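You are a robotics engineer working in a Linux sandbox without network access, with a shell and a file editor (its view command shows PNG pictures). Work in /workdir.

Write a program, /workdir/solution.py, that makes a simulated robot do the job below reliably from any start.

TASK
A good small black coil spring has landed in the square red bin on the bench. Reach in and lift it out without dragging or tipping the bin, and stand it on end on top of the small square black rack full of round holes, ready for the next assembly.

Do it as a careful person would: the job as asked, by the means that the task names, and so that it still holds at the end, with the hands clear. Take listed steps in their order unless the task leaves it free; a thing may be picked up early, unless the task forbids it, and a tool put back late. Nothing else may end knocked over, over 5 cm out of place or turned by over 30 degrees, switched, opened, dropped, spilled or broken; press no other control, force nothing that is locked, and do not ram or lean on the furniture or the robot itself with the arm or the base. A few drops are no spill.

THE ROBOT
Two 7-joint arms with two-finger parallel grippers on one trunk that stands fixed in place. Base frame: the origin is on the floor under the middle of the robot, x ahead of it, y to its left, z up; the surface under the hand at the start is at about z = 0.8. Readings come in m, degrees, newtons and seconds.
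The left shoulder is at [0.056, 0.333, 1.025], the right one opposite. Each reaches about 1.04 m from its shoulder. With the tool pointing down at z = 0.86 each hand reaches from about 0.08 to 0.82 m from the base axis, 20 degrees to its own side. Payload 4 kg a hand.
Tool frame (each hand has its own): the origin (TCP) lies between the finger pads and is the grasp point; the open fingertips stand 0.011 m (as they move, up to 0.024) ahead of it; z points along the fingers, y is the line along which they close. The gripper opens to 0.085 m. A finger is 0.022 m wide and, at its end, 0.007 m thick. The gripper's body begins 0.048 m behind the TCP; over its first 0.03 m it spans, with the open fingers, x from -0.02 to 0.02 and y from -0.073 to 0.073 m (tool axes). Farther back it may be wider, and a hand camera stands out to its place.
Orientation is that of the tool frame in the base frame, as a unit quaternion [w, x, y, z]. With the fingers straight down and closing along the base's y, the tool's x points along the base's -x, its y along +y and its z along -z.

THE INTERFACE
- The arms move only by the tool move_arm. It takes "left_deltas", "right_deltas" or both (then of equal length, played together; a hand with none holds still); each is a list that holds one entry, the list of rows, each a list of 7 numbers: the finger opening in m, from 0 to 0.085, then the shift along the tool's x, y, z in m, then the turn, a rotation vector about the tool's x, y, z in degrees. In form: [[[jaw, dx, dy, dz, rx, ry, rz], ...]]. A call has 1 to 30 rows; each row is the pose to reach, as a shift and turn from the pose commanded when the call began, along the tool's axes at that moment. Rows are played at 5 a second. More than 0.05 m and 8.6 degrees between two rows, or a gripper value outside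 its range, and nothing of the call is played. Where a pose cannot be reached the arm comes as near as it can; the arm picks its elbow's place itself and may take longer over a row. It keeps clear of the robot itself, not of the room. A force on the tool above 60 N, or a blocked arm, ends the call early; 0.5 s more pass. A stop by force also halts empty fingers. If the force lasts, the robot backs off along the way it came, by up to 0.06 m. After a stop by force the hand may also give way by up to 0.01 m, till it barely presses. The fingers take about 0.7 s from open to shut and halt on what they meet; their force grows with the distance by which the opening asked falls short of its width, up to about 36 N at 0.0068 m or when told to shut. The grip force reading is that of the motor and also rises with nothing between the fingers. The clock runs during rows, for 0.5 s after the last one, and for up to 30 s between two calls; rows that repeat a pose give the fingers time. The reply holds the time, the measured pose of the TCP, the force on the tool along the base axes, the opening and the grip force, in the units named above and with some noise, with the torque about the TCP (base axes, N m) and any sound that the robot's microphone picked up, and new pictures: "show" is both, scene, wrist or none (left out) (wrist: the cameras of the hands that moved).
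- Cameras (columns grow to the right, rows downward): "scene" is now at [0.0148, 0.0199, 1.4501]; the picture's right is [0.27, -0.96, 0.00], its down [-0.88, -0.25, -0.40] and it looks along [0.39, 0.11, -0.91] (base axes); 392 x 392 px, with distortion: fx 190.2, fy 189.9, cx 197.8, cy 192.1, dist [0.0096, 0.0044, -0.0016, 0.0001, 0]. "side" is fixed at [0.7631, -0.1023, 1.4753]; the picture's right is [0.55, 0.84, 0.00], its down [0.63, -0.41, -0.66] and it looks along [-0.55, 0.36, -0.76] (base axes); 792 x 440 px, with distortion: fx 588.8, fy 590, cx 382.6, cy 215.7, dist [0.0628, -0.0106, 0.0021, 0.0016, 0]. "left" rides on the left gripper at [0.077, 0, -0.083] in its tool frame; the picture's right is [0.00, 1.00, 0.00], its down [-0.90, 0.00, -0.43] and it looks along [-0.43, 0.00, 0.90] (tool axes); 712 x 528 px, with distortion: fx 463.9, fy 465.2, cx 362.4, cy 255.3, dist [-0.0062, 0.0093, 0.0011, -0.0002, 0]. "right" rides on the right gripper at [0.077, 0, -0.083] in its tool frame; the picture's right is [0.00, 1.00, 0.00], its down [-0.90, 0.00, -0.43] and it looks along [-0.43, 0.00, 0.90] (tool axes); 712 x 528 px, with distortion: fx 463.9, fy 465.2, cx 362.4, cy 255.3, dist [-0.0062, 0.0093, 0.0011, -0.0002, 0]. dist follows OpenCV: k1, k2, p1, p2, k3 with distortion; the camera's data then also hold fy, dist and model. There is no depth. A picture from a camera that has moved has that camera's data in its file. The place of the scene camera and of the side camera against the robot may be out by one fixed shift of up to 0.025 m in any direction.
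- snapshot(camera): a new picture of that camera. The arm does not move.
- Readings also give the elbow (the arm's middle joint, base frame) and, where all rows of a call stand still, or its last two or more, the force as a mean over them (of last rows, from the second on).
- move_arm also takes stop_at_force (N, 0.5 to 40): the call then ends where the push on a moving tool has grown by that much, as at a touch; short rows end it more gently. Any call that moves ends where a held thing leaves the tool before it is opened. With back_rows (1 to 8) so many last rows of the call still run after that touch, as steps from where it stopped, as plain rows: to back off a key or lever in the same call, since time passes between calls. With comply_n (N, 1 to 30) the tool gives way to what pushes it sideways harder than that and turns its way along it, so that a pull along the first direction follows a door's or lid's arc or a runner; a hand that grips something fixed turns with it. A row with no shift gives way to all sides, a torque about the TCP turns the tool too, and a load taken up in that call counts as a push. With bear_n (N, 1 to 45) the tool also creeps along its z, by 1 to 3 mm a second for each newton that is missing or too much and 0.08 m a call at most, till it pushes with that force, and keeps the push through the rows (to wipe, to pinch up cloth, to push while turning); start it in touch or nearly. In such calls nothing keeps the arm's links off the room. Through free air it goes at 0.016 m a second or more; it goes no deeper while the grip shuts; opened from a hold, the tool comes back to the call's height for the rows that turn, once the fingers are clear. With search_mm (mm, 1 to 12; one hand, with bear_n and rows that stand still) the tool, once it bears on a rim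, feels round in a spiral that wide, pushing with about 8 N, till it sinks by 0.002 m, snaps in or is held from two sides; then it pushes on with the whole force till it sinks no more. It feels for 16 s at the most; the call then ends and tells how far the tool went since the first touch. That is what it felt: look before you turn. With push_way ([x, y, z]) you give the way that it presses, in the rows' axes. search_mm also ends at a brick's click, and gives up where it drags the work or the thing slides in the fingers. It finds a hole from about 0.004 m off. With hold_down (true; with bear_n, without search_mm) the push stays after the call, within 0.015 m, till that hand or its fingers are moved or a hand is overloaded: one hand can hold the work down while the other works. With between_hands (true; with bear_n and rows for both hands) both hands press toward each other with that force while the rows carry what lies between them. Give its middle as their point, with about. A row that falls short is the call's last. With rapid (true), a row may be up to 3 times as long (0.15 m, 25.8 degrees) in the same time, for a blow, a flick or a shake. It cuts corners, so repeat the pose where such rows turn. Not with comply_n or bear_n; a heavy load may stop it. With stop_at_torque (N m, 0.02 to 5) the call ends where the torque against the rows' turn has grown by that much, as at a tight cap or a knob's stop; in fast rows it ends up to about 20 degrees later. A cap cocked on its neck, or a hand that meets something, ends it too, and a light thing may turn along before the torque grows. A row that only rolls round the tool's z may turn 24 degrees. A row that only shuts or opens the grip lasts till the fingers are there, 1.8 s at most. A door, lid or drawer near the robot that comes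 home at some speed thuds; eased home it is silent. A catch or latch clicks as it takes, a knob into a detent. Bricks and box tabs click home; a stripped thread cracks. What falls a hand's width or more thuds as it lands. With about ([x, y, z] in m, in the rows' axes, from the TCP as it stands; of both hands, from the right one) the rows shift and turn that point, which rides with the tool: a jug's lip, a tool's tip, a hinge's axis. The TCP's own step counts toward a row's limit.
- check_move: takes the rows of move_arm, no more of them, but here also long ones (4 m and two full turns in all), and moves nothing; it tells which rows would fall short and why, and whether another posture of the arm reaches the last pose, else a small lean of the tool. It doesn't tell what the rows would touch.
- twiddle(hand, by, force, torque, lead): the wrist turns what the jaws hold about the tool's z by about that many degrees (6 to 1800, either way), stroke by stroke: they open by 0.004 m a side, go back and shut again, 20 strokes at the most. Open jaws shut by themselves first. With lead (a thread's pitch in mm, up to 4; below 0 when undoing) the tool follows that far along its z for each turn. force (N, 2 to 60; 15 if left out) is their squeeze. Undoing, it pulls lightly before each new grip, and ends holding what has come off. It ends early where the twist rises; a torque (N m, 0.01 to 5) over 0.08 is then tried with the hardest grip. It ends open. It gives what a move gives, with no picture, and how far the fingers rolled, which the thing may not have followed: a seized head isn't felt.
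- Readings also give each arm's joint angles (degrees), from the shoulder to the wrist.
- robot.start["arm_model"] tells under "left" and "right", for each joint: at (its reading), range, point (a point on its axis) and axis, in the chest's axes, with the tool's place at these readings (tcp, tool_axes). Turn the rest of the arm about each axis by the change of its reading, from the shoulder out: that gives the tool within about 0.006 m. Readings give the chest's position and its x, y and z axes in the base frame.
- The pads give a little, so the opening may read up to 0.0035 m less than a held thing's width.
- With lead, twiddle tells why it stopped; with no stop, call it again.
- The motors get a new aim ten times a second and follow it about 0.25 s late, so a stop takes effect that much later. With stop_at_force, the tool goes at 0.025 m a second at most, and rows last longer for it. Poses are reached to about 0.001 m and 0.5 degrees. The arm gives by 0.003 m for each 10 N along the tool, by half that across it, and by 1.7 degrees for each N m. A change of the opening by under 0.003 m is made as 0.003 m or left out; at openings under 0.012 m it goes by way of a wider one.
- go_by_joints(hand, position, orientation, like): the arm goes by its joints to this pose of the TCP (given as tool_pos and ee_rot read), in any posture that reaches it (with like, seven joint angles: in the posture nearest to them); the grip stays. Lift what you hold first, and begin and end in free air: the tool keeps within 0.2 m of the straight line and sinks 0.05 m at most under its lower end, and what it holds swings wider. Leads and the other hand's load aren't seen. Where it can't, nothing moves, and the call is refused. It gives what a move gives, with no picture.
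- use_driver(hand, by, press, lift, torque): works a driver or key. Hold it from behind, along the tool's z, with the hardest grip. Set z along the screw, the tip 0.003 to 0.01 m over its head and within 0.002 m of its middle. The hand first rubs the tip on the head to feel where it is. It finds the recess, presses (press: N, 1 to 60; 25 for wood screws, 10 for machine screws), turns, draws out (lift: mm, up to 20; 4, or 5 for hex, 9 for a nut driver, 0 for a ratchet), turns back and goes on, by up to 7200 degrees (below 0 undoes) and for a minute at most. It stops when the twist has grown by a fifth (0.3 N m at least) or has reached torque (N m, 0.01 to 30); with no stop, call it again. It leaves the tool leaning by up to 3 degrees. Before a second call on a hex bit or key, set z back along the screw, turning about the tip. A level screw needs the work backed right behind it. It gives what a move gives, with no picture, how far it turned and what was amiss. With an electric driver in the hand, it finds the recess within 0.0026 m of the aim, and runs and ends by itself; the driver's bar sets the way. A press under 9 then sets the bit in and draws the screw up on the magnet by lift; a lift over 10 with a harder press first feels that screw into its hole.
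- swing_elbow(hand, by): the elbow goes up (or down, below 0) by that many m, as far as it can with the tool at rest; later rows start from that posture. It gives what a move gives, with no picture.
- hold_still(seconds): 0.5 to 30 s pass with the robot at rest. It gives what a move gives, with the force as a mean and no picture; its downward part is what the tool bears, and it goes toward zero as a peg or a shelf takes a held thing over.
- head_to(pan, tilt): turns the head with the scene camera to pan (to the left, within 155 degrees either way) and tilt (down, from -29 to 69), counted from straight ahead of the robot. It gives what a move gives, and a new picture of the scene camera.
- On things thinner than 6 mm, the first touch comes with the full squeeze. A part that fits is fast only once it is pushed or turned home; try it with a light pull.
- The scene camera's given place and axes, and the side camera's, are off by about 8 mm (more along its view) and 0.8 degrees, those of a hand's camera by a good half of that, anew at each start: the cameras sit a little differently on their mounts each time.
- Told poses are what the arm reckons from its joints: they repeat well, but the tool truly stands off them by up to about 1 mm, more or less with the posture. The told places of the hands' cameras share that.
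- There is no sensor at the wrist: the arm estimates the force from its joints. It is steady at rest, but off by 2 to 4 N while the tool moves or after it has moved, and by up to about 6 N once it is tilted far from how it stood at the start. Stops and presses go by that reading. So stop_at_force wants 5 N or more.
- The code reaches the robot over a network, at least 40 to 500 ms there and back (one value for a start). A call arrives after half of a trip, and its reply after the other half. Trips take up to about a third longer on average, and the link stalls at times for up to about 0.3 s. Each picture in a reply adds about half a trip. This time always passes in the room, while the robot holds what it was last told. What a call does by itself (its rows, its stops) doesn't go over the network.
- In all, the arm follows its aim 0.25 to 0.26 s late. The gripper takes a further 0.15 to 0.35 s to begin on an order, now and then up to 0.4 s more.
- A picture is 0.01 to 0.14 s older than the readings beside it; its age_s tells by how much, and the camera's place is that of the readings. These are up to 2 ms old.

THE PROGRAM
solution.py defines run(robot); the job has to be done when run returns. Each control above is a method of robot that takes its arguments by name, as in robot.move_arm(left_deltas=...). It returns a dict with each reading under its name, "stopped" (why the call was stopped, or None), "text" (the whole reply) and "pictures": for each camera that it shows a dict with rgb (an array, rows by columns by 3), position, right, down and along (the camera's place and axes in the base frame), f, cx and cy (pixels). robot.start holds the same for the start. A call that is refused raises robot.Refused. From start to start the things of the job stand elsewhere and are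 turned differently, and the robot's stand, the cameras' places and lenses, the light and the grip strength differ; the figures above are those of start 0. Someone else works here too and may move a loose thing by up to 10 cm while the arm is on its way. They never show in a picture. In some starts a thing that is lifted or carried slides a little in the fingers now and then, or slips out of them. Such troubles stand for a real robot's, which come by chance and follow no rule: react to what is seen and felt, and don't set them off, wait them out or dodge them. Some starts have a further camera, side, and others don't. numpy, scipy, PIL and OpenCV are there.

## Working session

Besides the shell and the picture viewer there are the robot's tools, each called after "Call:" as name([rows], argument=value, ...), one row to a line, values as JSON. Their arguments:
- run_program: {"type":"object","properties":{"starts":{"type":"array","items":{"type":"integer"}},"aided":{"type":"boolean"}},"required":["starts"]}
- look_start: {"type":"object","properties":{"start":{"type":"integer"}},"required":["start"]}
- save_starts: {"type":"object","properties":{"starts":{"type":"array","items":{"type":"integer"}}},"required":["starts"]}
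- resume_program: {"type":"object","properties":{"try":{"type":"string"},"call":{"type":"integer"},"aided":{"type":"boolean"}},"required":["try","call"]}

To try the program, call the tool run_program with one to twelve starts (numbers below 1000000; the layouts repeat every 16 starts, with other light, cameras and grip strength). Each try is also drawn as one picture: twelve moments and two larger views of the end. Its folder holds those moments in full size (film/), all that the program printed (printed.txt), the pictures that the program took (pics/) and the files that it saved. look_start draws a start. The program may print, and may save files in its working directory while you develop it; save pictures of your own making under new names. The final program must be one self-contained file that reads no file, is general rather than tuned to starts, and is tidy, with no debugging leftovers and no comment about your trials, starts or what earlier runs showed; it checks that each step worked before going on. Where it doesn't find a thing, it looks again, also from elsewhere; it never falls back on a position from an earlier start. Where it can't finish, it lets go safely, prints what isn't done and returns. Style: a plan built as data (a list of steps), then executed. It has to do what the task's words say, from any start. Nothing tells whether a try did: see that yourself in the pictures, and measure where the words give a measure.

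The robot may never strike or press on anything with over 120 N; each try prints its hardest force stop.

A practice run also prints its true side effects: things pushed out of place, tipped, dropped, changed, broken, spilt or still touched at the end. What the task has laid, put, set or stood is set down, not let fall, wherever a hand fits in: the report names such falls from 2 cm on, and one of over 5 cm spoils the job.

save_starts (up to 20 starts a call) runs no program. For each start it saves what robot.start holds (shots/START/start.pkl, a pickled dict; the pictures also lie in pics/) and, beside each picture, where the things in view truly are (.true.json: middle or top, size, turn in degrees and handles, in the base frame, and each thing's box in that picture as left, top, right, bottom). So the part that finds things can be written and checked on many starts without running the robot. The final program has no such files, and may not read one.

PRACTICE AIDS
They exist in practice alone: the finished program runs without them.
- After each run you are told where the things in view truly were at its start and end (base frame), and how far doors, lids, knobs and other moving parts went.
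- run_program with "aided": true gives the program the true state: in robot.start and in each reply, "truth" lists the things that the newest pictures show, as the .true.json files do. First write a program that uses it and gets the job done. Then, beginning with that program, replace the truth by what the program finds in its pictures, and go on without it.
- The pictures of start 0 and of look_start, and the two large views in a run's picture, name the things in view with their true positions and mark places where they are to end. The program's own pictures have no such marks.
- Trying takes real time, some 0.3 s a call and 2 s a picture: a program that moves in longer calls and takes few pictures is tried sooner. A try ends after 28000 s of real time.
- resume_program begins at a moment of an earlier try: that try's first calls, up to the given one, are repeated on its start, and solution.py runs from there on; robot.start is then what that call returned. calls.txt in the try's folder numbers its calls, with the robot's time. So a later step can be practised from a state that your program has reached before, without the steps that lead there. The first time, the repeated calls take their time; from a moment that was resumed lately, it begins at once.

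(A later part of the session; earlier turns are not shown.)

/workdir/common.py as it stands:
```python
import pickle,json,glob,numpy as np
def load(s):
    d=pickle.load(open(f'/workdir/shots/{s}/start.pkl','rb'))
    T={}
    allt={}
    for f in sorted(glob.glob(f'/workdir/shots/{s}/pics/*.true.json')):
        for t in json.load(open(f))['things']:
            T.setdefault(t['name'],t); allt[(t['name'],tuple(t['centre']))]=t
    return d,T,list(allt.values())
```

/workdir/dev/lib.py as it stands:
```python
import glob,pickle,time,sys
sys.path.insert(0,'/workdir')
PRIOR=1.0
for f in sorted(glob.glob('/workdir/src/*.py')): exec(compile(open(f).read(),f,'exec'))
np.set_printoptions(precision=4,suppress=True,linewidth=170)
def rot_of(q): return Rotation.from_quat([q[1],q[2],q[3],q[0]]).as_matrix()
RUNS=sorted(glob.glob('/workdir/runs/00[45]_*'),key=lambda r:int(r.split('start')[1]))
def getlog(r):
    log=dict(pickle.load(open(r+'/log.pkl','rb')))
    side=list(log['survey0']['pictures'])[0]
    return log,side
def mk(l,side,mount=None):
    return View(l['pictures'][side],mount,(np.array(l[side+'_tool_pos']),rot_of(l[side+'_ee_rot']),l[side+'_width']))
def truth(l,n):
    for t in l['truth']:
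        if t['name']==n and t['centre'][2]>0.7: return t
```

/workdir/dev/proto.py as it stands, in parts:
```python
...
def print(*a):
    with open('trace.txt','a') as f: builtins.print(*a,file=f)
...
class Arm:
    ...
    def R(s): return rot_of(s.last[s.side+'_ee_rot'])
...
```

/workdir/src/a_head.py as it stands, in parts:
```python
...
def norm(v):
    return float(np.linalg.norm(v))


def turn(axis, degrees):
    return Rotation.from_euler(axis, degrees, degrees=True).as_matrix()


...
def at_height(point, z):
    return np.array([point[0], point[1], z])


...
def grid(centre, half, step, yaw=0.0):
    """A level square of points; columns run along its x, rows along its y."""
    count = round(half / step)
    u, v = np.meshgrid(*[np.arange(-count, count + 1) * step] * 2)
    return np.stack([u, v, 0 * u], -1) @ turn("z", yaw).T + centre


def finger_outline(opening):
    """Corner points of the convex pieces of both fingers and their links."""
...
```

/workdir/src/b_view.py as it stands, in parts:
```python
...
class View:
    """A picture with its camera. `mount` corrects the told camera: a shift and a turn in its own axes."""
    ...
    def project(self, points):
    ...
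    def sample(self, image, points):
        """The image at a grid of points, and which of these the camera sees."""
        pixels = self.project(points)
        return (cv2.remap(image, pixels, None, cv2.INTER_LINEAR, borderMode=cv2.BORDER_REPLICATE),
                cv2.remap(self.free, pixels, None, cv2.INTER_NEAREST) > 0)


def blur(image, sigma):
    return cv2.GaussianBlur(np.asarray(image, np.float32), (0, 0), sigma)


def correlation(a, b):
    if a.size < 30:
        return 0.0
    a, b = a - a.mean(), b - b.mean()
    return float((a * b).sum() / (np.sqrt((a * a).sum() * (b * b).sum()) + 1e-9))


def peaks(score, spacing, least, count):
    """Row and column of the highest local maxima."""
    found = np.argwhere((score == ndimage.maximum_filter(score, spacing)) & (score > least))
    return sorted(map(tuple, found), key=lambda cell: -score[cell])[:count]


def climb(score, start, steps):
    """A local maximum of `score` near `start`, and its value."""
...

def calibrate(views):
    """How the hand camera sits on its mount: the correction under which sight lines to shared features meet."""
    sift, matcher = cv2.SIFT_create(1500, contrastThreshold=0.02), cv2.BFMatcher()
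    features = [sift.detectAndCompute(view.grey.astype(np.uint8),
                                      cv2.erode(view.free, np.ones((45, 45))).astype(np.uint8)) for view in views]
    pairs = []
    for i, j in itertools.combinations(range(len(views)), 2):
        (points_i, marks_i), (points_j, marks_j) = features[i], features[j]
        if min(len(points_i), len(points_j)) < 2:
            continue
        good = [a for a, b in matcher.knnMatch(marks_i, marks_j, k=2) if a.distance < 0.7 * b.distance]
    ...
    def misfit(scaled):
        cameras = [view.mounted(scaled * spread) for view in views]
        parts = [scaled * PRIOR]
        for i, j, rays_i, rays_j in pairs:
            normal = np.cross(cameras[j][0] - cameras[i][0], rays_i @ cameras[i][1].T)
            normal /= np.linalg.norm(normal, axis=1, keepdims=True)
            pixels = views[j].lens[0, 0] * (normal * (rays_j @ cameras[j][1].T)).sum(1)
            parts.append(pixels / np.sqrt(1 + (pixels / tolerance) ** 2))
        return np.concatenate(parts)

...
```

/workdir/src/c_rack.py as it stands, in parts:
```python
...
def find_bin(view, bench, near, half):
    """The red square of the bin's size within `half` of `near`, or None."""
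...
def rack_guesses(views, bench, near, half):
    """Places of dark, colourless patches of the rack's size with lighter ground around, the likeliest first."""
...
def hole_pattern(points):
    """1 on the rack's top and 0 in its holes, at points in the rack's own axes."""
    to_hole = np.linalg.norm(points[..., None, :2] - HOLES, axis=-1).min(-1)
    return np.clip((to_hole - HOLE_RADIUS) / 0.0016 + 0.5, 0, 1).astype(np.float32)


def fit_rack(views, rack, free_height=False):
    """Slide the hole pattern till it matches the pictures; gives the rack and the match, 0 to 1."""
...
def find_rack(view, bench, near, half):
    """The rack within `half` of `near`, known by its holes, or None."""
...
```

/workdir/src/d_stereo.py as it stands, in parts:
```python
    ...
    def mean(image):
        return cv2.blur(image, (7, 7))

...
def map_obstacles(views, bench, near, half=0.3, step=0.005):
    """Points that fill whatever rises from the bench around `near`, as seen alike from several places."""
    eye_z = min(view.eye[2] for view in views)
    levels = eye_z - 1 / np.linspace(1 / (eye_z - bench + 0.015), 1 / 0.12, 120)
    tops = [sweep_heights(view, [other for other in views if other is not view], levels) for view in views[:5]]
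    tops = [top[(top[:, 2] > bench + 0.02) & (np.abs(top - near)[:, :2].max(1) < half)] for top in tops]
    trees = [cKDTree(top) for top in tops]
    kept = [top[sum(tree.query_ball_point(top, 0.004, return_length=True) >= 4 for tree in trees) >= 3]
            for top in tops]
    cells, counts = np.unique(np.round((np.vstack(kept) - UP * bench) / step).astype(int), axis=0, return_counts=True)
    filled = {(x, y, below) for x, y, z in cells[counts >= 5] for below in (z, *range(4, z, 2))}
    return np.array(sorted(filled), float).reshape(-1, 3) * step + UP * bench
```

View /workdir/v2.png

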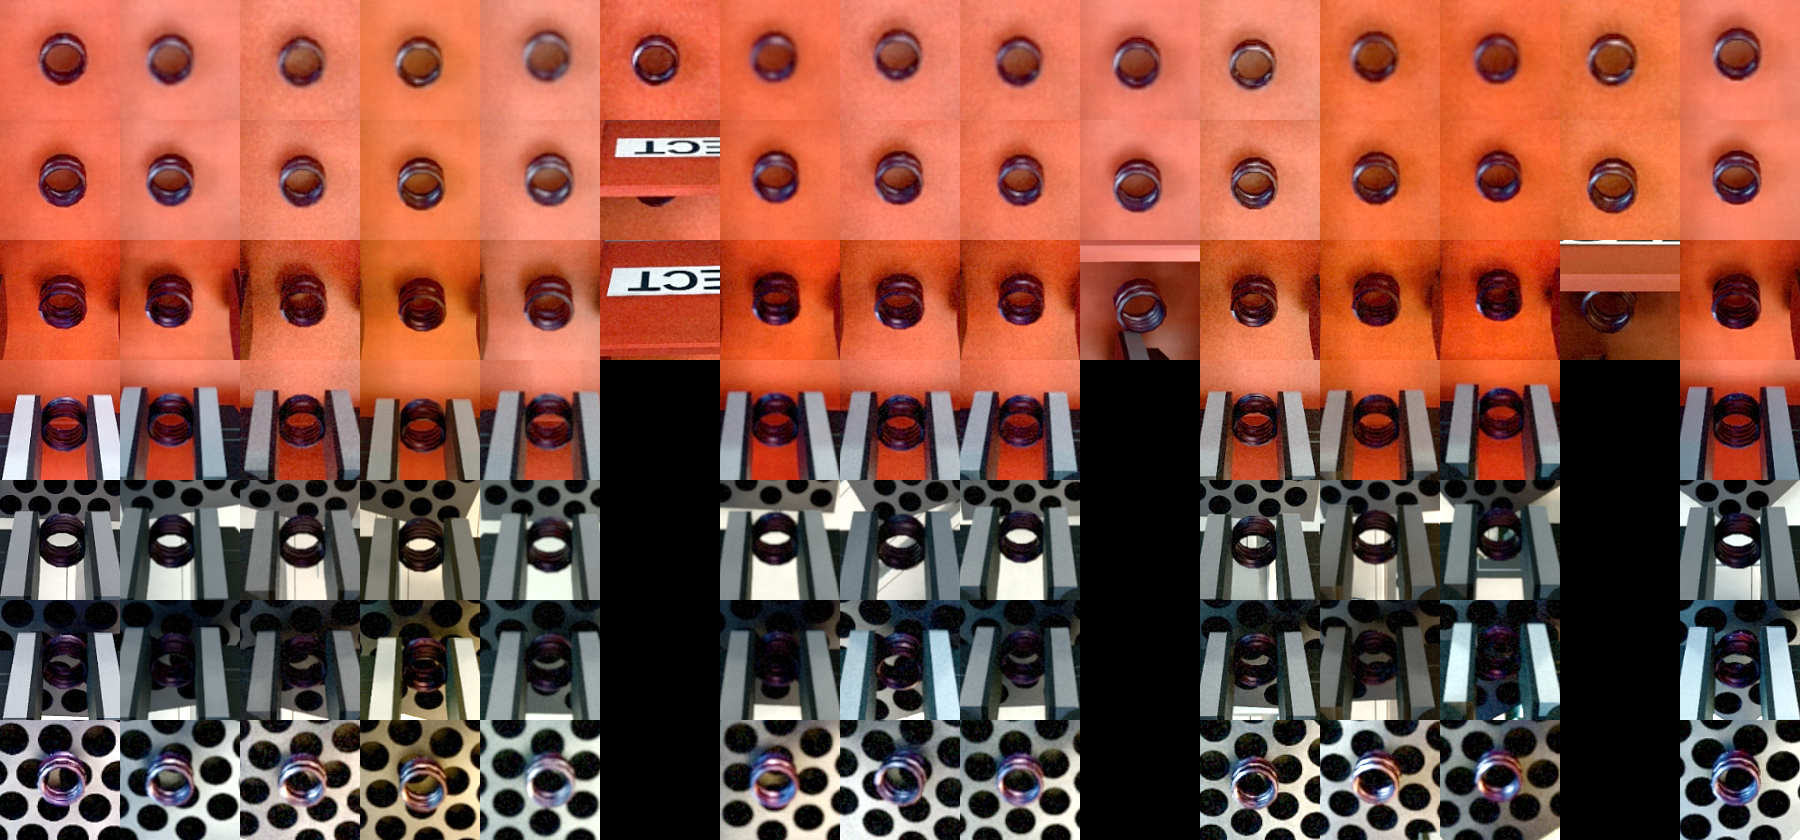

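```bash
cd /workdir; python3 - <<'E'
s=open('src/d_stereo.py').read()
s=s.replace("""    filled = {(x, y, below) for x, y, z in cells[counts >= 5] for below in (z, *range(4, z, 2))}
""","""    cells = cells[counts >= 5]
    cells = cells[cKDTree(cells[:, :2]).query_ball_point(cells[:, :2], 3, return_length=True) >= 7]
    filled = {(x, y, below) for x, y, z in cells for below in (z, *range(4, z, 2))}
""")
open('src/d_stereo.py','w').write(s)
E
cat > src/e_spring.py <<'E'
# ---------------------------------------------------------------- finding the spring

@dataclass
class Spring:
    """The spring's middle and axis, and how well the pictures bear them out (0 to 1)."""
    centre: np.ndarray
    axis: np.ndarray
    match: float = 0.0

    @property
    def standing(self):
        return abs(self.axis[2]) > 0.7

    @property
    def foot(self):
        upright = min(abs(self.axis[2]), 1.0)
        return self.centre[2] - upright * SPRING_LENGTH / 2 - np.sqrt(1 - upright ** 2) * SPRING_RADIUS

    def wire(self):
        across = np.linalg.svd(self.axis[None])[2][1:]
        angles = np.linspace(0, 2 * np.pi, 40, endpoint=False)
        ring = np.c_[np.cos(angles), np.sin(angles)] @ across * (SPRING_RADIUS - WIRE / 2)
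        turns = np.linspace(-0.5, 0.5, 6) * (SPRING_LENGTH - WIRE)
        return (self.centre + ring + turns[:, None, None] * self.axis).reshape(-1, 3)


def darkness(view):
    """High on the spring against the red bin or the pale bench."""
    rgb = blur(view.rgb, 0.8)
    return -np.log(np.maximum(rgb[..., 0] - 0.4 * rgb[..., 2], 0) + 8)


def oddness(view, rack):
    """High where the rack's top does not look like bare top or hole."""
    rows, cols = np.indices(view.grey.shape)
    rays = view.rays(np.stack([cols, rows], -1)) @ view.axes.T
    local = rack.local(view.eye + rays * (rack.top[2] - view.eye[2]) / np.minimum(rays[:, 2:], -1e-3))
    on_top = np.abs(local).max(1) < RACK_HALF - 0.003
    odd = np.zeros(len(local), np.float32)
    usable = on_top & (view.free.ravel() > 0)
    if usable.sum() > 100:
        rgb, local = blur(view.rgb, 1.0).reshape(-1, 3)[usable], local[usable]
        pattern = hole_pattern(local)
        terms = np.c_[np.ones(len(local)), pattern, pattern[:, None] * local[:, :2]]
        rest = rgb - terms @ np.linalg.lstsq(terms, rgb, rcond=None)[0]
        level = rgb[pattern > 0.9].mean() + 1
        tint = np.maximum(rest[:, 0] + rest[:, 2] - 2 * rest[:, 1], 0)
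        odd[usable] = np.minimum((np.abs(rest.mean(1)) * np.abs(2 * pattern - 1) + 1.5 * tint) / level, 0.7)
    return blur(odd.reshape(view.grey.shape), 1.0)


def spring_match(looks, spring):
    """How well the spring's outline agrees with each (view, cue picture) in `looks`."""
    patch = grid(np.zeros(3), 0.012, 0.0005)[..., :2]
    disc, wire, scores = np.linalg.norm(patch, axis=-1) < 0.012, spring.wire(), []
    for view, cue in looks:
        sight = spring.centre - view.eye
        right = np.cross(view.axes[:, 1], sight)
        across = np.array([right / norm(right), np.cross(sight, right) / norm(sight) / norm(right)])
        offsets = wire - view.eye
        flat = offsets @ across.T * (sight @ sight / (offsets @ sight))[:, None]
        values, seen = view.sample(cue, spring.centre + patch @ across)
        used = seen & disc
        if used.sum() < 0.55 * disc.sum():
            scores.append(0.0)
            continue
        shape = np.clip((0.55 * WIRE - cKDTree(flat).query(patch[used])[0]) / 0.001 + 0.5, 0, 1)
        scores.append(correlation(values[used], shape))
    return float(np.mean(scores))


def fit_spring(looks, near, foot, free_height=False):
    """The standing or lying spring near `near`, resting at height `foot`, that fits the pictures best."""
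    def posed(u, standing):
        rest = u[-1] if free_height else foot
        if standing:
            return Spring(at_height(u, rest + SPRING_LENGTH / 2), UP)
        return Spring(at_height(u, rest + SPRING_RADIUS), turn("z", u[2])[:, 0])

    def fitted(start, steps, standing):
        start, steps = np.array(start + [foot] * free_height), np.array(steps + [0.002] * free_height)
        best, match = climb(lambda u: spring_match(looks, posed(u, standing)), start, steps)
        spring = posed(best, standing)
        spring.match = match
        return spring

    upright = fitted([near[0], near[1]], [0.0015, 0.0015], True)
    yaw = max(range(0, 180, 20), key=lambda a: spring_match(looks, posed([*upright.centre[:2], a, upright.foot], False)))
    lying = fitted([*upright.centre[:2], yaw], [0.0015, 0.0015, 15.0], False)
    return max(upright, lying, key=lambda spring: spring.match)


def springs_in(view, cue, near, half, foot, yaw=0.0, count=3):
    """Springs that may rest at height `foot` in a square around `near`, the best match first."""
    step, rim = 0.001, 14
    points = grid(at_height(near, foot + SPRING_LENGTH / 2), half + rim * step, step, yaw)
    values, seen = view.sample(cue, points)
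    away = np.linalg.norm(grid(np.zeros(3), 0.012, step), axis=-1)
    core = np.float32(away < SPRING_RADIUS) / np.count_nonzero(away < SPRING_RADIUS)
    around = ndimage.percentile_filter(values, 75, footprint=np.abs(away - 0.011) < 0.0005)
    score = (cv2.filter2D(values, -1, core) - around) * (cv2.filter2D(np.float32(seen), -1, core) > 0.9)
    inner = np.s_[rim:-rim, rim:-rim]
    found = [fit_spring([(view, cue)], points[inner][cell], foot) for cell in peaks(score[inner], 13, 0.08, count)]
    return sorted(found, key=lambda spring: -spring.match)


E
cat > dev/t_guess.py <<'E'
exec(open('/workdir/dev/lib.py').read())
from common import load
for s in range(36):
    d,T,A=load(s); k=np.array(T['black pin rack']['centre']); b=np.array(T['reject bin']['centre'])
    v=View(d['pictures']['scene']); B=find_bin(v,.8,[.5,0],.45)
    G=rack_guesses([v],.8,[.55,0],.36)
    e=[round(norm((g-k)[:2])*1000) for g in G]
    print(s,np.round((B.top-b)[:2]*1000),e,end=' | ')
E
cat > dev/t_sp.py <<'E'
exec(open('/workdir/dev/lib.py').read())
M=pickle.load(open('/workdir/dev/mounts.pkl','rb'))
for r in RUNS:
    log,side=getlog(r); out=[r.split('start')[1]]
    for t in ('bin_hi','bin_turn','pre','up'):
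        if t not in log or truth(log[t],'coil spring') is None: continue
        v=mk(log[t],side,M[r]); c=np.array(truth(log[t],'coil spring')['centre']); b=np.array(truth(log['start'],'reject bin')['centre'])
        if t=='bin_hi':
            B=find_bin(v,.8,b,.12); out+=['bin',np.round((B.top-b)[:2]*1000,1),round(B.yaw,1)]
        t0=time.time()
        if t=='up':
            rk=find_rack(v,.8,c,.02); S=springs_in(v,oddness(v,rk),rk.top,.024,.814,rk.yaw)
        else: S=springs_in(v,darkness(v),b,.042,.803)
        out+=['|',t[-3:]]+([np.round((S[0].centre-c)[:2]*1000,1),[('S' if s.standing else 'L')+'%.2f'%s.match for s in S]] if S else [])
    print(*out,round(time.time()-t0,1))
log=dict(pickle.load(open('/workdir/runs/002_start15/log.pkl','rb'))); v=View(log['bin_low']['pictures']['right'])
for uv,z in [([(1678-1424,310),(1900-1424,308)],.803),([(1617-1424,165),(1966-1424,165)],.85),([(1603-1424,165),(1979-1424,165)],.85)]:
    d=v.rays(uv)@v.axes.T; X=v.eye+d*((z-v.eye[2])/d[:,2:]); print(norm(X[0]-X[1]))
E
python3 dev/t_guess.py; echo; python3 dev/t_sp.py
```

```text
0 [ 10. -21.] [28, 112] | 1 [-7. 18.] [22, 443, 451, 258] | 2 [-4.  7.] [12, 394, 309, 355] | 3 [-1.  7.] [16, 360, 397, 180] | 4 [  5. -15.] [23, 500, 150] | 5 [-3. 24.] [25, 270] | 6 [ 2. -3.] [15, 331, 336, 454] | 7 [-13. -11.] [11, 577, 314, 591] | 8 [-2. 11.] [25, 333, 200, 384] | 9 [ 4. -7.] [10] | 10 [  2. -20.] [22, 381] | 11 [23. -4.] [44, 344, 333, 508] | 12 [-5. -5.] [12, 132, 352] | 13 [-3.  5.] [19, 283, 228, 214] | 14 [ -3. -13.] [18, 582, 535, 312] | 15 [-2. -3.] [6, 242, 287, 296] | 16 [-4. 16.] [20, 541, 133, 529] | 17 [ 14. -17.] [32, 301, 223, 403] | 18 [ 2. -2.] [15, 346] | 19 [-12.  -7.] [7, 375, 265, 259] | 20 [-5. -8.] [8, 380, 176] | 21 [10.  8.] [17, 512, 368, 404] | 22 [3.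 8.] [16, 326, 337, 403] | 23 [-10.  13.] [20, 360, 412, 544] | 24 [20.  3.] [39, 327, 206] | 25 [ -8. -30.] [25, 583, 474] | 26 [-13.  -4.] [11, 291, 161, 333] | 27 [28. 19.] [48, 325, 316, 353] | 28 [ 5. -1.] [30, 348, 233] | 29 [-8. -1.] [9, 217, 208] | 30 [ 4. 12.] [18, 576, 299, 164] | 31 [ 5. -9.] [14, 263, 413, 342] | 32 [-0. -8.] [11, 575, 562, 349] | 33 [17.  9.] [34, 504, 485, 239] | 34 [-4.  7.] [10, 290] | 35 [-9. 16.] [22] | 
0 bin [-2.1  1.2] 0.0 | _hi [-1.   0.8] ['L0.86', 'L0.52'] | urn [-0.3 -0.1] ['L0.86', 'L0.67', 'L0.54'] | pre [0.1 0.8] ['S0.87'] | up [-0.5  0.6] ['S0.88', 'S0.41'] 0.9
1 bin [-2.7 -3. ] 0.0 | _hi [-0.9 -2.7] ['L0.86', 'L0.65', 'L0.62'] | urn [ 1.2 -2.9] ['L0.86', 'L0.64'] | pre [-1.9 -3.2] ['L0.87', 'L0.27', 'L0.26'] | up [ 0.1 -3.1] ['S0.81', 'S0.54', 'S0.44'] 0.9
3 bin [-1.2  0.6] 0.0 | _hi [0.  0.3] ['L0.86', 'L0.61'] | urn [-0.4 -0.9] ['L0.85', 'L0.60'] | pre [-1.8  0.8] ['L0.86', 'L0.48'] | up [0.2 0.6] ['S0.86'] 0.7
4 bin [-1.5  0. ] 0.0 | _hi [ 0.2 -0.4] ['L0.86', 'L0.61'] | urn [-0.1 -1.1] ['L0.85', 'L0.59'] | pre [-0.5  0.5] ['L0.88', 'S0.26', 'L0.25'] | up [1.2 1.1] ['S0.79', 'S0.50'] 0.8
5 bin [-3.   2.4] 0.0 | _hi [-1.9  2.2] ['L0.87', 'L0.58'] | urn [-0.2  3.2] ['L0.89', 'L0.60', 'L0.57'] | pre [0.6 2.6] ['S0.89'] | up [0.3 2.8] ['S0.88', 'S0.49', 'L0.48'] 0.9
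6 bin [-2.1 -1.2] 0.0 | _hi [-0.7 -1.3] ['L0.86', 'L0.61'] | urn [ 79.5 -20.4] ['L0.75', 'L0.74', 'L0.61'] | pre [-8.5 42.4] ['L0.38', 'L0.36', 'L0.29'] 0.3
7 bin [-3.  -1.5] 0.0 | _hi [-1.4 -1.9] ['L0.87', 'L0.60', 'L0.59'] | urn [-1.3 -2.6] ['L0.85', 'L0.61'] | pre [-2.6 -1.3] ['L0.88'] | up [ 0.4 -1.9] ['S0.82', 'L0.57', 'S0.52'] 0.9
8 bin [-3.9 -0.6] 0.0 | _hi [-2.1 -0.8] ['L0.85', 'L0.63'] | urn [-0.9 -0.5] ['S0.86', 'L0.64'] | pre [ 0.2 -0.3] ['S0.91'] | up [-0.9 -0.1] ['S0.73', 'L0.56', 'L0.40'] 0.9
9 bin [-1.5  0. ] 0.0 | _hi [-0.1 -0.4] ['L0.87', 'L0.66', 'L0.55'] | urn [-0.2 -1. ] ['L0.86', 'L0.59', 'L0.47'] | pre [-2.1  0.4] ['L0.87', 'L0.47'] | up [ 0.1 -0.1] ['S0.92', 'S0.60', 'L0.42'] 0.9
10 bin [-0.9 -0.6] 0.0 | _hi [ 0.4 -1. ] ['L0.86'] | urn [1.4 0.1] ['S0.88', 'L0.60', 'L0.53'] | pre [ 2. -0.] ['S0.86', 'S0.20', 'L0.07'] 0.3
11 bin [-0.9 -2.1] 0.0 | _hi [ 0.8 -2.4] ['L0.85', 'L0.62', 'L0.60'] | urn [-1.1 -0.4] ['L0.87', 'L0.74', 'L0.63'] | pre [-1.7 -1.9] ['L0.86', 'L0.50'] | up [ 1.2 -2. ] ['S0.86'] 0.7
12 bin [-2.7 -1.5] 0.0 | _hi [-1.6 -1.7] ['L0.87'] | urn [-2.   0.1] ['L0.88', 'L0.60'] | pre [-0.7 -1.1] ['S0.87'] | up [-0.5 -1.1] ['S0.86'] 0.7
13 bin [-2.4 -0.6] 0.0 | _hi [-1. -1.] ['L0.88', 'L0.69', 'L0.53'] | urn [-1.5 -2.5] ['L0.87', 'L0.66', 'L0.63'] | pre [-3.8 -0.5] ['L0.90'] | up [-1.2 -0.4] ['S0.95', 'L0.59', 'S0.59'] 1.0
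14 bin [-1.5 -1.8] 0.0 | _hi [-0.5 -2.3] ['L0.85', 'L0.42'] | urn [ 2.1 -1.3] ['S0.87', 'L0.61'] | pre [ 3.6 -4.5] ['L0.66', 'L0.24', 'L0.22'] 0.4
18 bin [-4.2 -0.9] 0.0 | _hi [-2.5 -1.1] ['L0.85'] | urn [-1.6  0.9] ['L0.88', 'L0.58'] | pre [-2.  -1.2] ['L0.91', 'S0.25', 'L0.23'] | up [-0.5 -1.1] ['S0.91', 'S0.61', 'L0.40'] 0.9
0.09566676157487453
0.09468070028224149
0.1020105682159856
```

```bash
cd /workdir; python3 - <<'E'
s=open('src/b_view.py').read()
s=s.replace('''def calibrate(views):
    """How the hand camera sits on its mount: the correction under which sight lines to shared features meet."""
''','''def find_fingertips(views):
    """Each fingertip's place in the first view, with the pixel where it stays while the ground passes behind."""
    view, slack = views[0], 40
    position, axes, opening = view.tool
    brightest = np.max([one.grey for one in views], axis=0)
    edges = blur(brightest, 1) - blur(brightest, 4)
    found = []
    for pad in finger_outline(opening)[:2]:
        corners = view.project(pad @ axes.T + position)
        drawn = cv2.fillConvexPoly(np.ones_like(edges), cv2.convexHull(np.int32(corners * 16)), 0, shift=4)
        at_tip = pad[:, 2] > pad[:, 2].mean()
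        (left, top), (right, bottom) = np.int32([corners[at_tip].min(0) - 14, corners[at_tip].max(0) + (14, 45)])
        outline = (blur(drawn, 1) - blur(drawn, 4))[top:bottom, left:right]
        score = cv2.matchTemplate(edges[top - slack:bottom + slack, left - slack:right + slack], outline,
                                  cv2.TM_CCOEFF_NORMED)
        _, match, _, shift = cv2.minMaxLoc(score)
        if match > 0.6:
            tip = pad[at_tip].mean(0) @ axes.T + position
            found.append((tip, view.project(tip) + shift - slack))
    return found


def calibrate(views):
    """How the hand camera sits on its mount.

    Under the right correction, sight lines to shared features meet and the fingertips lie where they are seen.
    """
    tips = [(tip, views[0].rays(pixel)[0]) for tip, pixel in find_fingertips(views)]
''')
s=s.replace('''        parts = [scaled * PRIOR]
''','''        parts = [scaled]
        for tip, ray in tips:
            local = (tip - cameras[0][0]) @ cameras[0][1]
            parts.append(PRIOR * views[0].lens[0, 0] * (local / local[2] - ray)[:2])
''')
open('src/b_view.py','w').write(s)
s=open('src/e_spring.py').read()
s=s.replace('''    return -np.log(np.maximum(rgb[..., 0] - 0.4 * rgb[..., 2], 0) + 8)''','''    return CB * np.log(rgb[..., 2] + 8) - np.log(rgb[..., 0] + 8)''')
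s=s.replace('''        shape = np.clip((0.55 * WIRE - cKDTree(flat).query(patch[used])[0]) / 0.001 + 0.5, 0, 1)
        scores.append(correlation(values[used], shape))''','''        shape = blur(np.clip((0.55 * WIRE - cKDTree(flat).query(patch)[0]) / 0.0005 + 0.5, 0, 1), 0.8)
        weight = blur(used, SG) + 1e-6
        scores.append(correlation(*[(image - blur(image * used, SG) / weight)[used] for image in (values, shape)]))''')
open('src/e_spring.py','w').write(s)
E
sed -i 's/^PRIOR=1.0/import os\nPRIOR=float(os.environ.get("PRIOR",3)); CB=float(os.environ.get("CB",.6)); SG=float(os.environ.get("SG",4))/' dev/lib.py
cat > dev/t_cal.py <<'E'
exec(open('/workdir/dev/lib.py').read())
M={}; OLD=pickle.load(open('/workdir/dev/mounts_old.pkl','rb')); D=[]
for r in RUNS:
    log,side=getlog(r); tr=truth(log['start'],'black pin rack'); k=np.array(tr['centre'])+[0,0,.007]
    S=[f'survey{i}' for i in range(7)]
    V0=[mk(log[t],side) for t in S]
    tips=find_fingertips(V0); vo=mk(log[S[0]],side,OLD[r]); d=np.concatenate([px-vo.project(t) for t,px in tips]); D.append(d)
    m=M[r]=calibrate(V0)
    V=[mk(log[t],side,m) for t in S]
    rk,sc=fit_rack(V,find_rack(V[2],0.8,k,0.03),True)
    print(r.split('start')[1],np.round(d,0),np.round((rk.top-k)*1000,1),round(sc,2),np.round(m[:3]*1000,1),np.round(np.degrees(m[3:]),2))
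print(np.mean(D,0),np.mean(list(M.values()),0))
pickle.dump(M,open('/workdir/dev/mounts.pkl','wb'))
E
cp dev/mounts.pkl dev/mounts_old.pkl; python3 dev/t_cal.py; sed -i '/^log=dict/,$d' dev/t_sp.py; sed -i "s/for s in S\]\] if S/for s in S[:2]]] if S/; s/\[('S' if/[str('S' if/" dev/t_sp.py; python3 dev/t_sp.py | tr -d "',"
```

```text
0 bin [-2.1  1.2] 0.0 | _hi [-0.   0.8] [S0.81] | urn [0.3 0.8] [S0.80 L0.35] | pre [0.4 0.8] [S0.81] | up [-0.5  0.5] [S0.78 L0.35] 1.0
1 bin [-2.7 -3. ] 0.0 | _hi [ 0.4 -2.9] [S0.77] | urn [ 2.  -1.9] [S0.75 L0.31] | pre [ 0.2 -3.1] [S0.72 L0.25] | up [ 0.2 -3.1] [S0.68 L0.43] 1.1
3 bin [-1.2  0.6] 0.0 | _hi [1.1 0.5] [S0.76] | urn [0.4 0.2] [S0.70] | pre [-0.   0.9] [S0.65 L0.20] | up [0.2 0.7] [S0.70] 0.7
4 bin [-1.5  0. ] 0.0 | _hi [ 1.2 -0.3] [S0.73] | urn [ 0.5 -0.1] [S0.74] | pre [1.5 0.6] [S0.72 L0.30] | up [1.5 1.2] [S0.65 S0.39] 1.0
5 bin [-3.   2.4] 0.0 | _hi [-0.8  2.2] [S0.80] | urn [0.7 1.8] [S0.85] | pre [1.2 2.6] [S0.68] | up [0.2 2.8] [S0.77 L0.45] 1.1
6 bin [-2.1 -1.2] 0.0 | _hi [ 0.2 -1.3] [S0.78] | urn [-0.9  1. ] [L0.56 L0.37] | pre [-4.3 -0.4] [L0.26 L0.25] 0.7
7 bin [-3.  -1.5] 0.0 | _hi [-0.5 -1.9] [S0.75] | urn [-0.7 -1.8] [S0.75 L0.53] | pre [-0.7 -1.2] [S0.79 L0.31] | up [ 0.4 -1.8] [S0.69 S0.48] 1.1
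8 bin [-3.9 -0.6] 0.0 | _hi [-0.9 -0.7] [S0.80] | urn [-0.6 -0.2] [S0.79] | pre [ 0.5 -0.3] [S0.83 S0.29] | up [-29.  -13.8] [L0.55 S0.54] 1.3
9 bin [-1.5  0. ] 0.0 | _hi [ 1.1 -0.2] [S0.74] | urn [ 0.6 -0.1] [S0.71] | pre [-0.3  0.5] [S0.70 L0.32] | up [ 0.  -0.2] [S0.86 S0.50] 1.0
10 bin [-0.9 -0.6] 0.0 | _hi [ 1.5 -1. ] [S0.78] | urn [1.7 0.2] [S0.84] | pre [ 2.2 -0.2] [S0.86 L0.26] 0.4
11 bin [-0.9 -2.1] 0.0 | _hi [ 2.  -2.3] [S0.70] | urn [-0.2 -1.4] [S0.79 L0.43] | pre [ 0.1 -1.7] [S0.69 L0.27] | up [ 1.2 -1.9] [S0.73] 0.8
12 bin [-2.7 -1.5] 0.0 | _hi [-0.7 -1.7] [S0.77] | urn [-1.2 -1.1] [S0.84] | pre [-0.5 -1.1] [S0.81] | up [-0.7 -1.1] [S0.76] 0.7
13 bin [-2.4 -0.6] 0.0 | _hi [-0.2 -0.9] [S0.70 S0.36] | urn [-1.1 -1.5] [S0.70 L0.51] | pre [-3.4 -0.5] [L0.70] | up [-1.2 -0.3] [S0.91 S0.54] 1.1
14 bin [-1.5 -1.8] 0.0 | _hi [ 0.3 -2.4] [S0.81] | urn [ 2.2 -1.2] [S0.87 L0.53] | pre [ 2.  -3.6] [S0.50 L0.28] 0.3
18 bin [-4.2 -0.9] 0.0 | _hi [-1.5 -1. ] [S0.78] | urn [-0.8 -0.3] [S0.87 L0.39] | pre [ 0.2 -1.2] [S0.81 L0.30] | up [-0.5 -1.1] [S0.84 L0.49] 1.1Traceback (most recent call last):
  File "/workdir/dev/t_cal.py", line 7, in <module>
    tips=find_fingertips(V0); vo=mk(log[S[0]],side,OLD[r]); d=np.concatenate([px-vo.project(t) for t,px in tips]); D.append(d)
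                                                              ~~~~~~~~~~~~~~^^^^^^^^^^^^^^^^^^^^^^^^^^^^^^^^^^^^^
ValueError: need at least one array to concatenate
```

```bash
cd /workdir; cat > dev/t_ov.py <<'E'
exec(open('/workdir/dev/lib.py').read())
OLD=pickle.load(open('/workdir/dev/mounts_old.pkl','rb')); rows=[]
for r in (RUNS[0],RUNS[8]):
    log,side=getlog(r); row=[]
    for t in ('survey0','bin_hi'):
        v=mk(log[t],side,OLD[r]); im=np.max([mk(log[f'survey{i}'],side).rgb for i in range(7)],0) if t=='survey0' else v.rgb
        im=(255*(im/255.)**.6).astype(np.uint8); p,R,w=v.tool
        for pc in finger_outline(w): cv2.polylines(im,[cv2.convexHull(v.project(pc@R.T+p).astype(np.int32))],True,(0,255,0),1)
        row.append(im[280:])
    rows.append(np.hstack(row))
cv2.imwrite('/workdir/v.png',np.vstack(rows)[...,::-1])
E
python3 dev/t_ov.py
```

```text
(no output)
```

View /workdir/v.png

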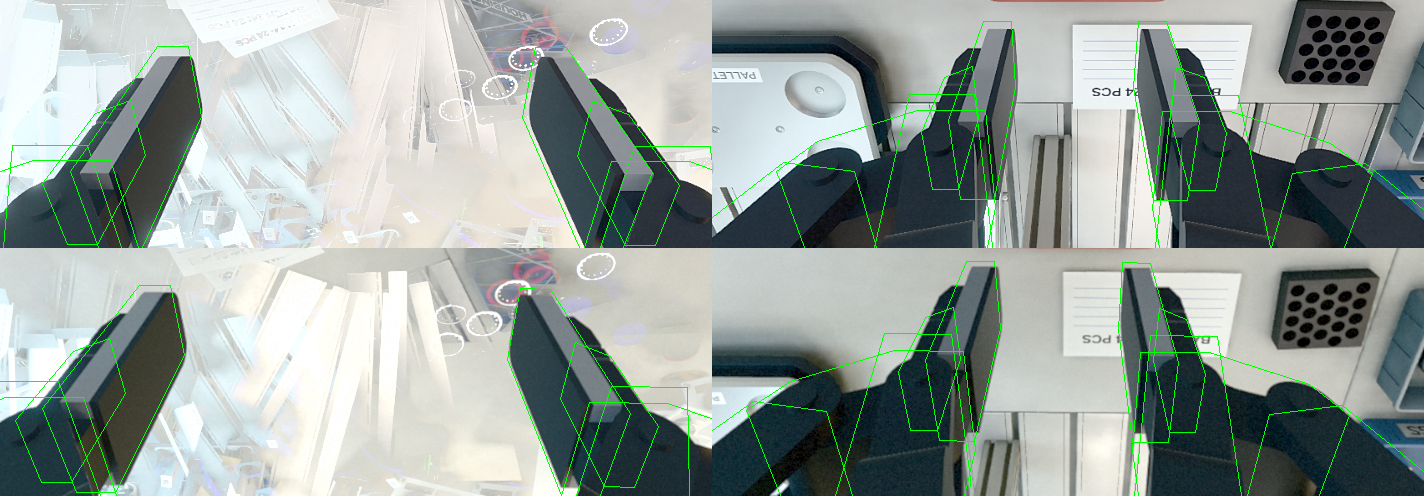

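```bash
cd /workdir; cat > dev/t_pad.py <<'E'
exec(open('/workdir/dev/lib.py').read())
OLD=pickle.load(open('/workdir/dev/mounts_old.pkl','rb')); D=[]
for r in RUNS:
    log,side=getlog(r); V=[mk(log[f'survey{i}'],side,OLD[r]) for i in range(7)]
    b=np.max([v.grey for v in V],0); D.append((V[0],blur(b,1)-blur(b,4)))
def ev(u):
    tip,half,f0,th,rb,rh,rt=u/1000; out=[]
    for v,edges in D:
        p,R,w=v.tool
        for s in (-1,1):
            f=w/2+f0
            pad=np.array([(x,s*y,z) for x in(-half,half) for y in (f,f+th) for z in (tip,tip-.0375)])
            rib=np.array([(x,s*y,tip-z) for x in(-rh,rh) for y,z in ((f+th,rb),(f+.0131,rt),(f+.0131,.0375),(f+th,.0375))])
            dr=np.ones_like(edges)
            for pc in (rib,pad):
                c=v.project(pc@R.T+p); cv2.fillConvexPoly(dr,cv2.convexHull(np.int32(c*16)),0,shift=4)
            at=pad[:,2]>pad[:,2].mean(); (l,t),(r_,b)=np.int32([c[at].min(0)-14,c[at].max(0)+(14,45)])
            sc=cv2.matchTemplate(edges[t-30:b+30,l-30:r_+30],(blur(dr,1)-blur(dr,4))[t:b,l:r_],cv2.TM_CCOEFF_NORMED)
            _,m,_,sh=cv2.minMaxLoc(sc); out.append((m,s*(sh[0]-30),sh[1]-30))
    return np.array(out)
def f(u):
    o=ev(u); return o[:,0].mean()-.003*(o[:,1].mean()**2+o[:,2].mean()**2)
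u,s=climb(f,np.array([10,10,0,7.5,5,7,10.]),np.array([1,.7,.4,.5,2,1.5,2])); print(u,s); o=ev(u); print(o.mean(0),o.std(0),o.min(0))
E
time python3 dev/t_pad.py
```

```text
[ 9.1209  9.5488  0.0445  7.9571  4.8603  8.2267 10.0861] 0.8079437140432993
[ 0.809 -0.5    0.3  ] [0.0962 6.3021 3.9   ] [  0.5192 -13.      -5.    ]
real	0m15.324s
user	0m14.558s
sys	0m0.592s
```

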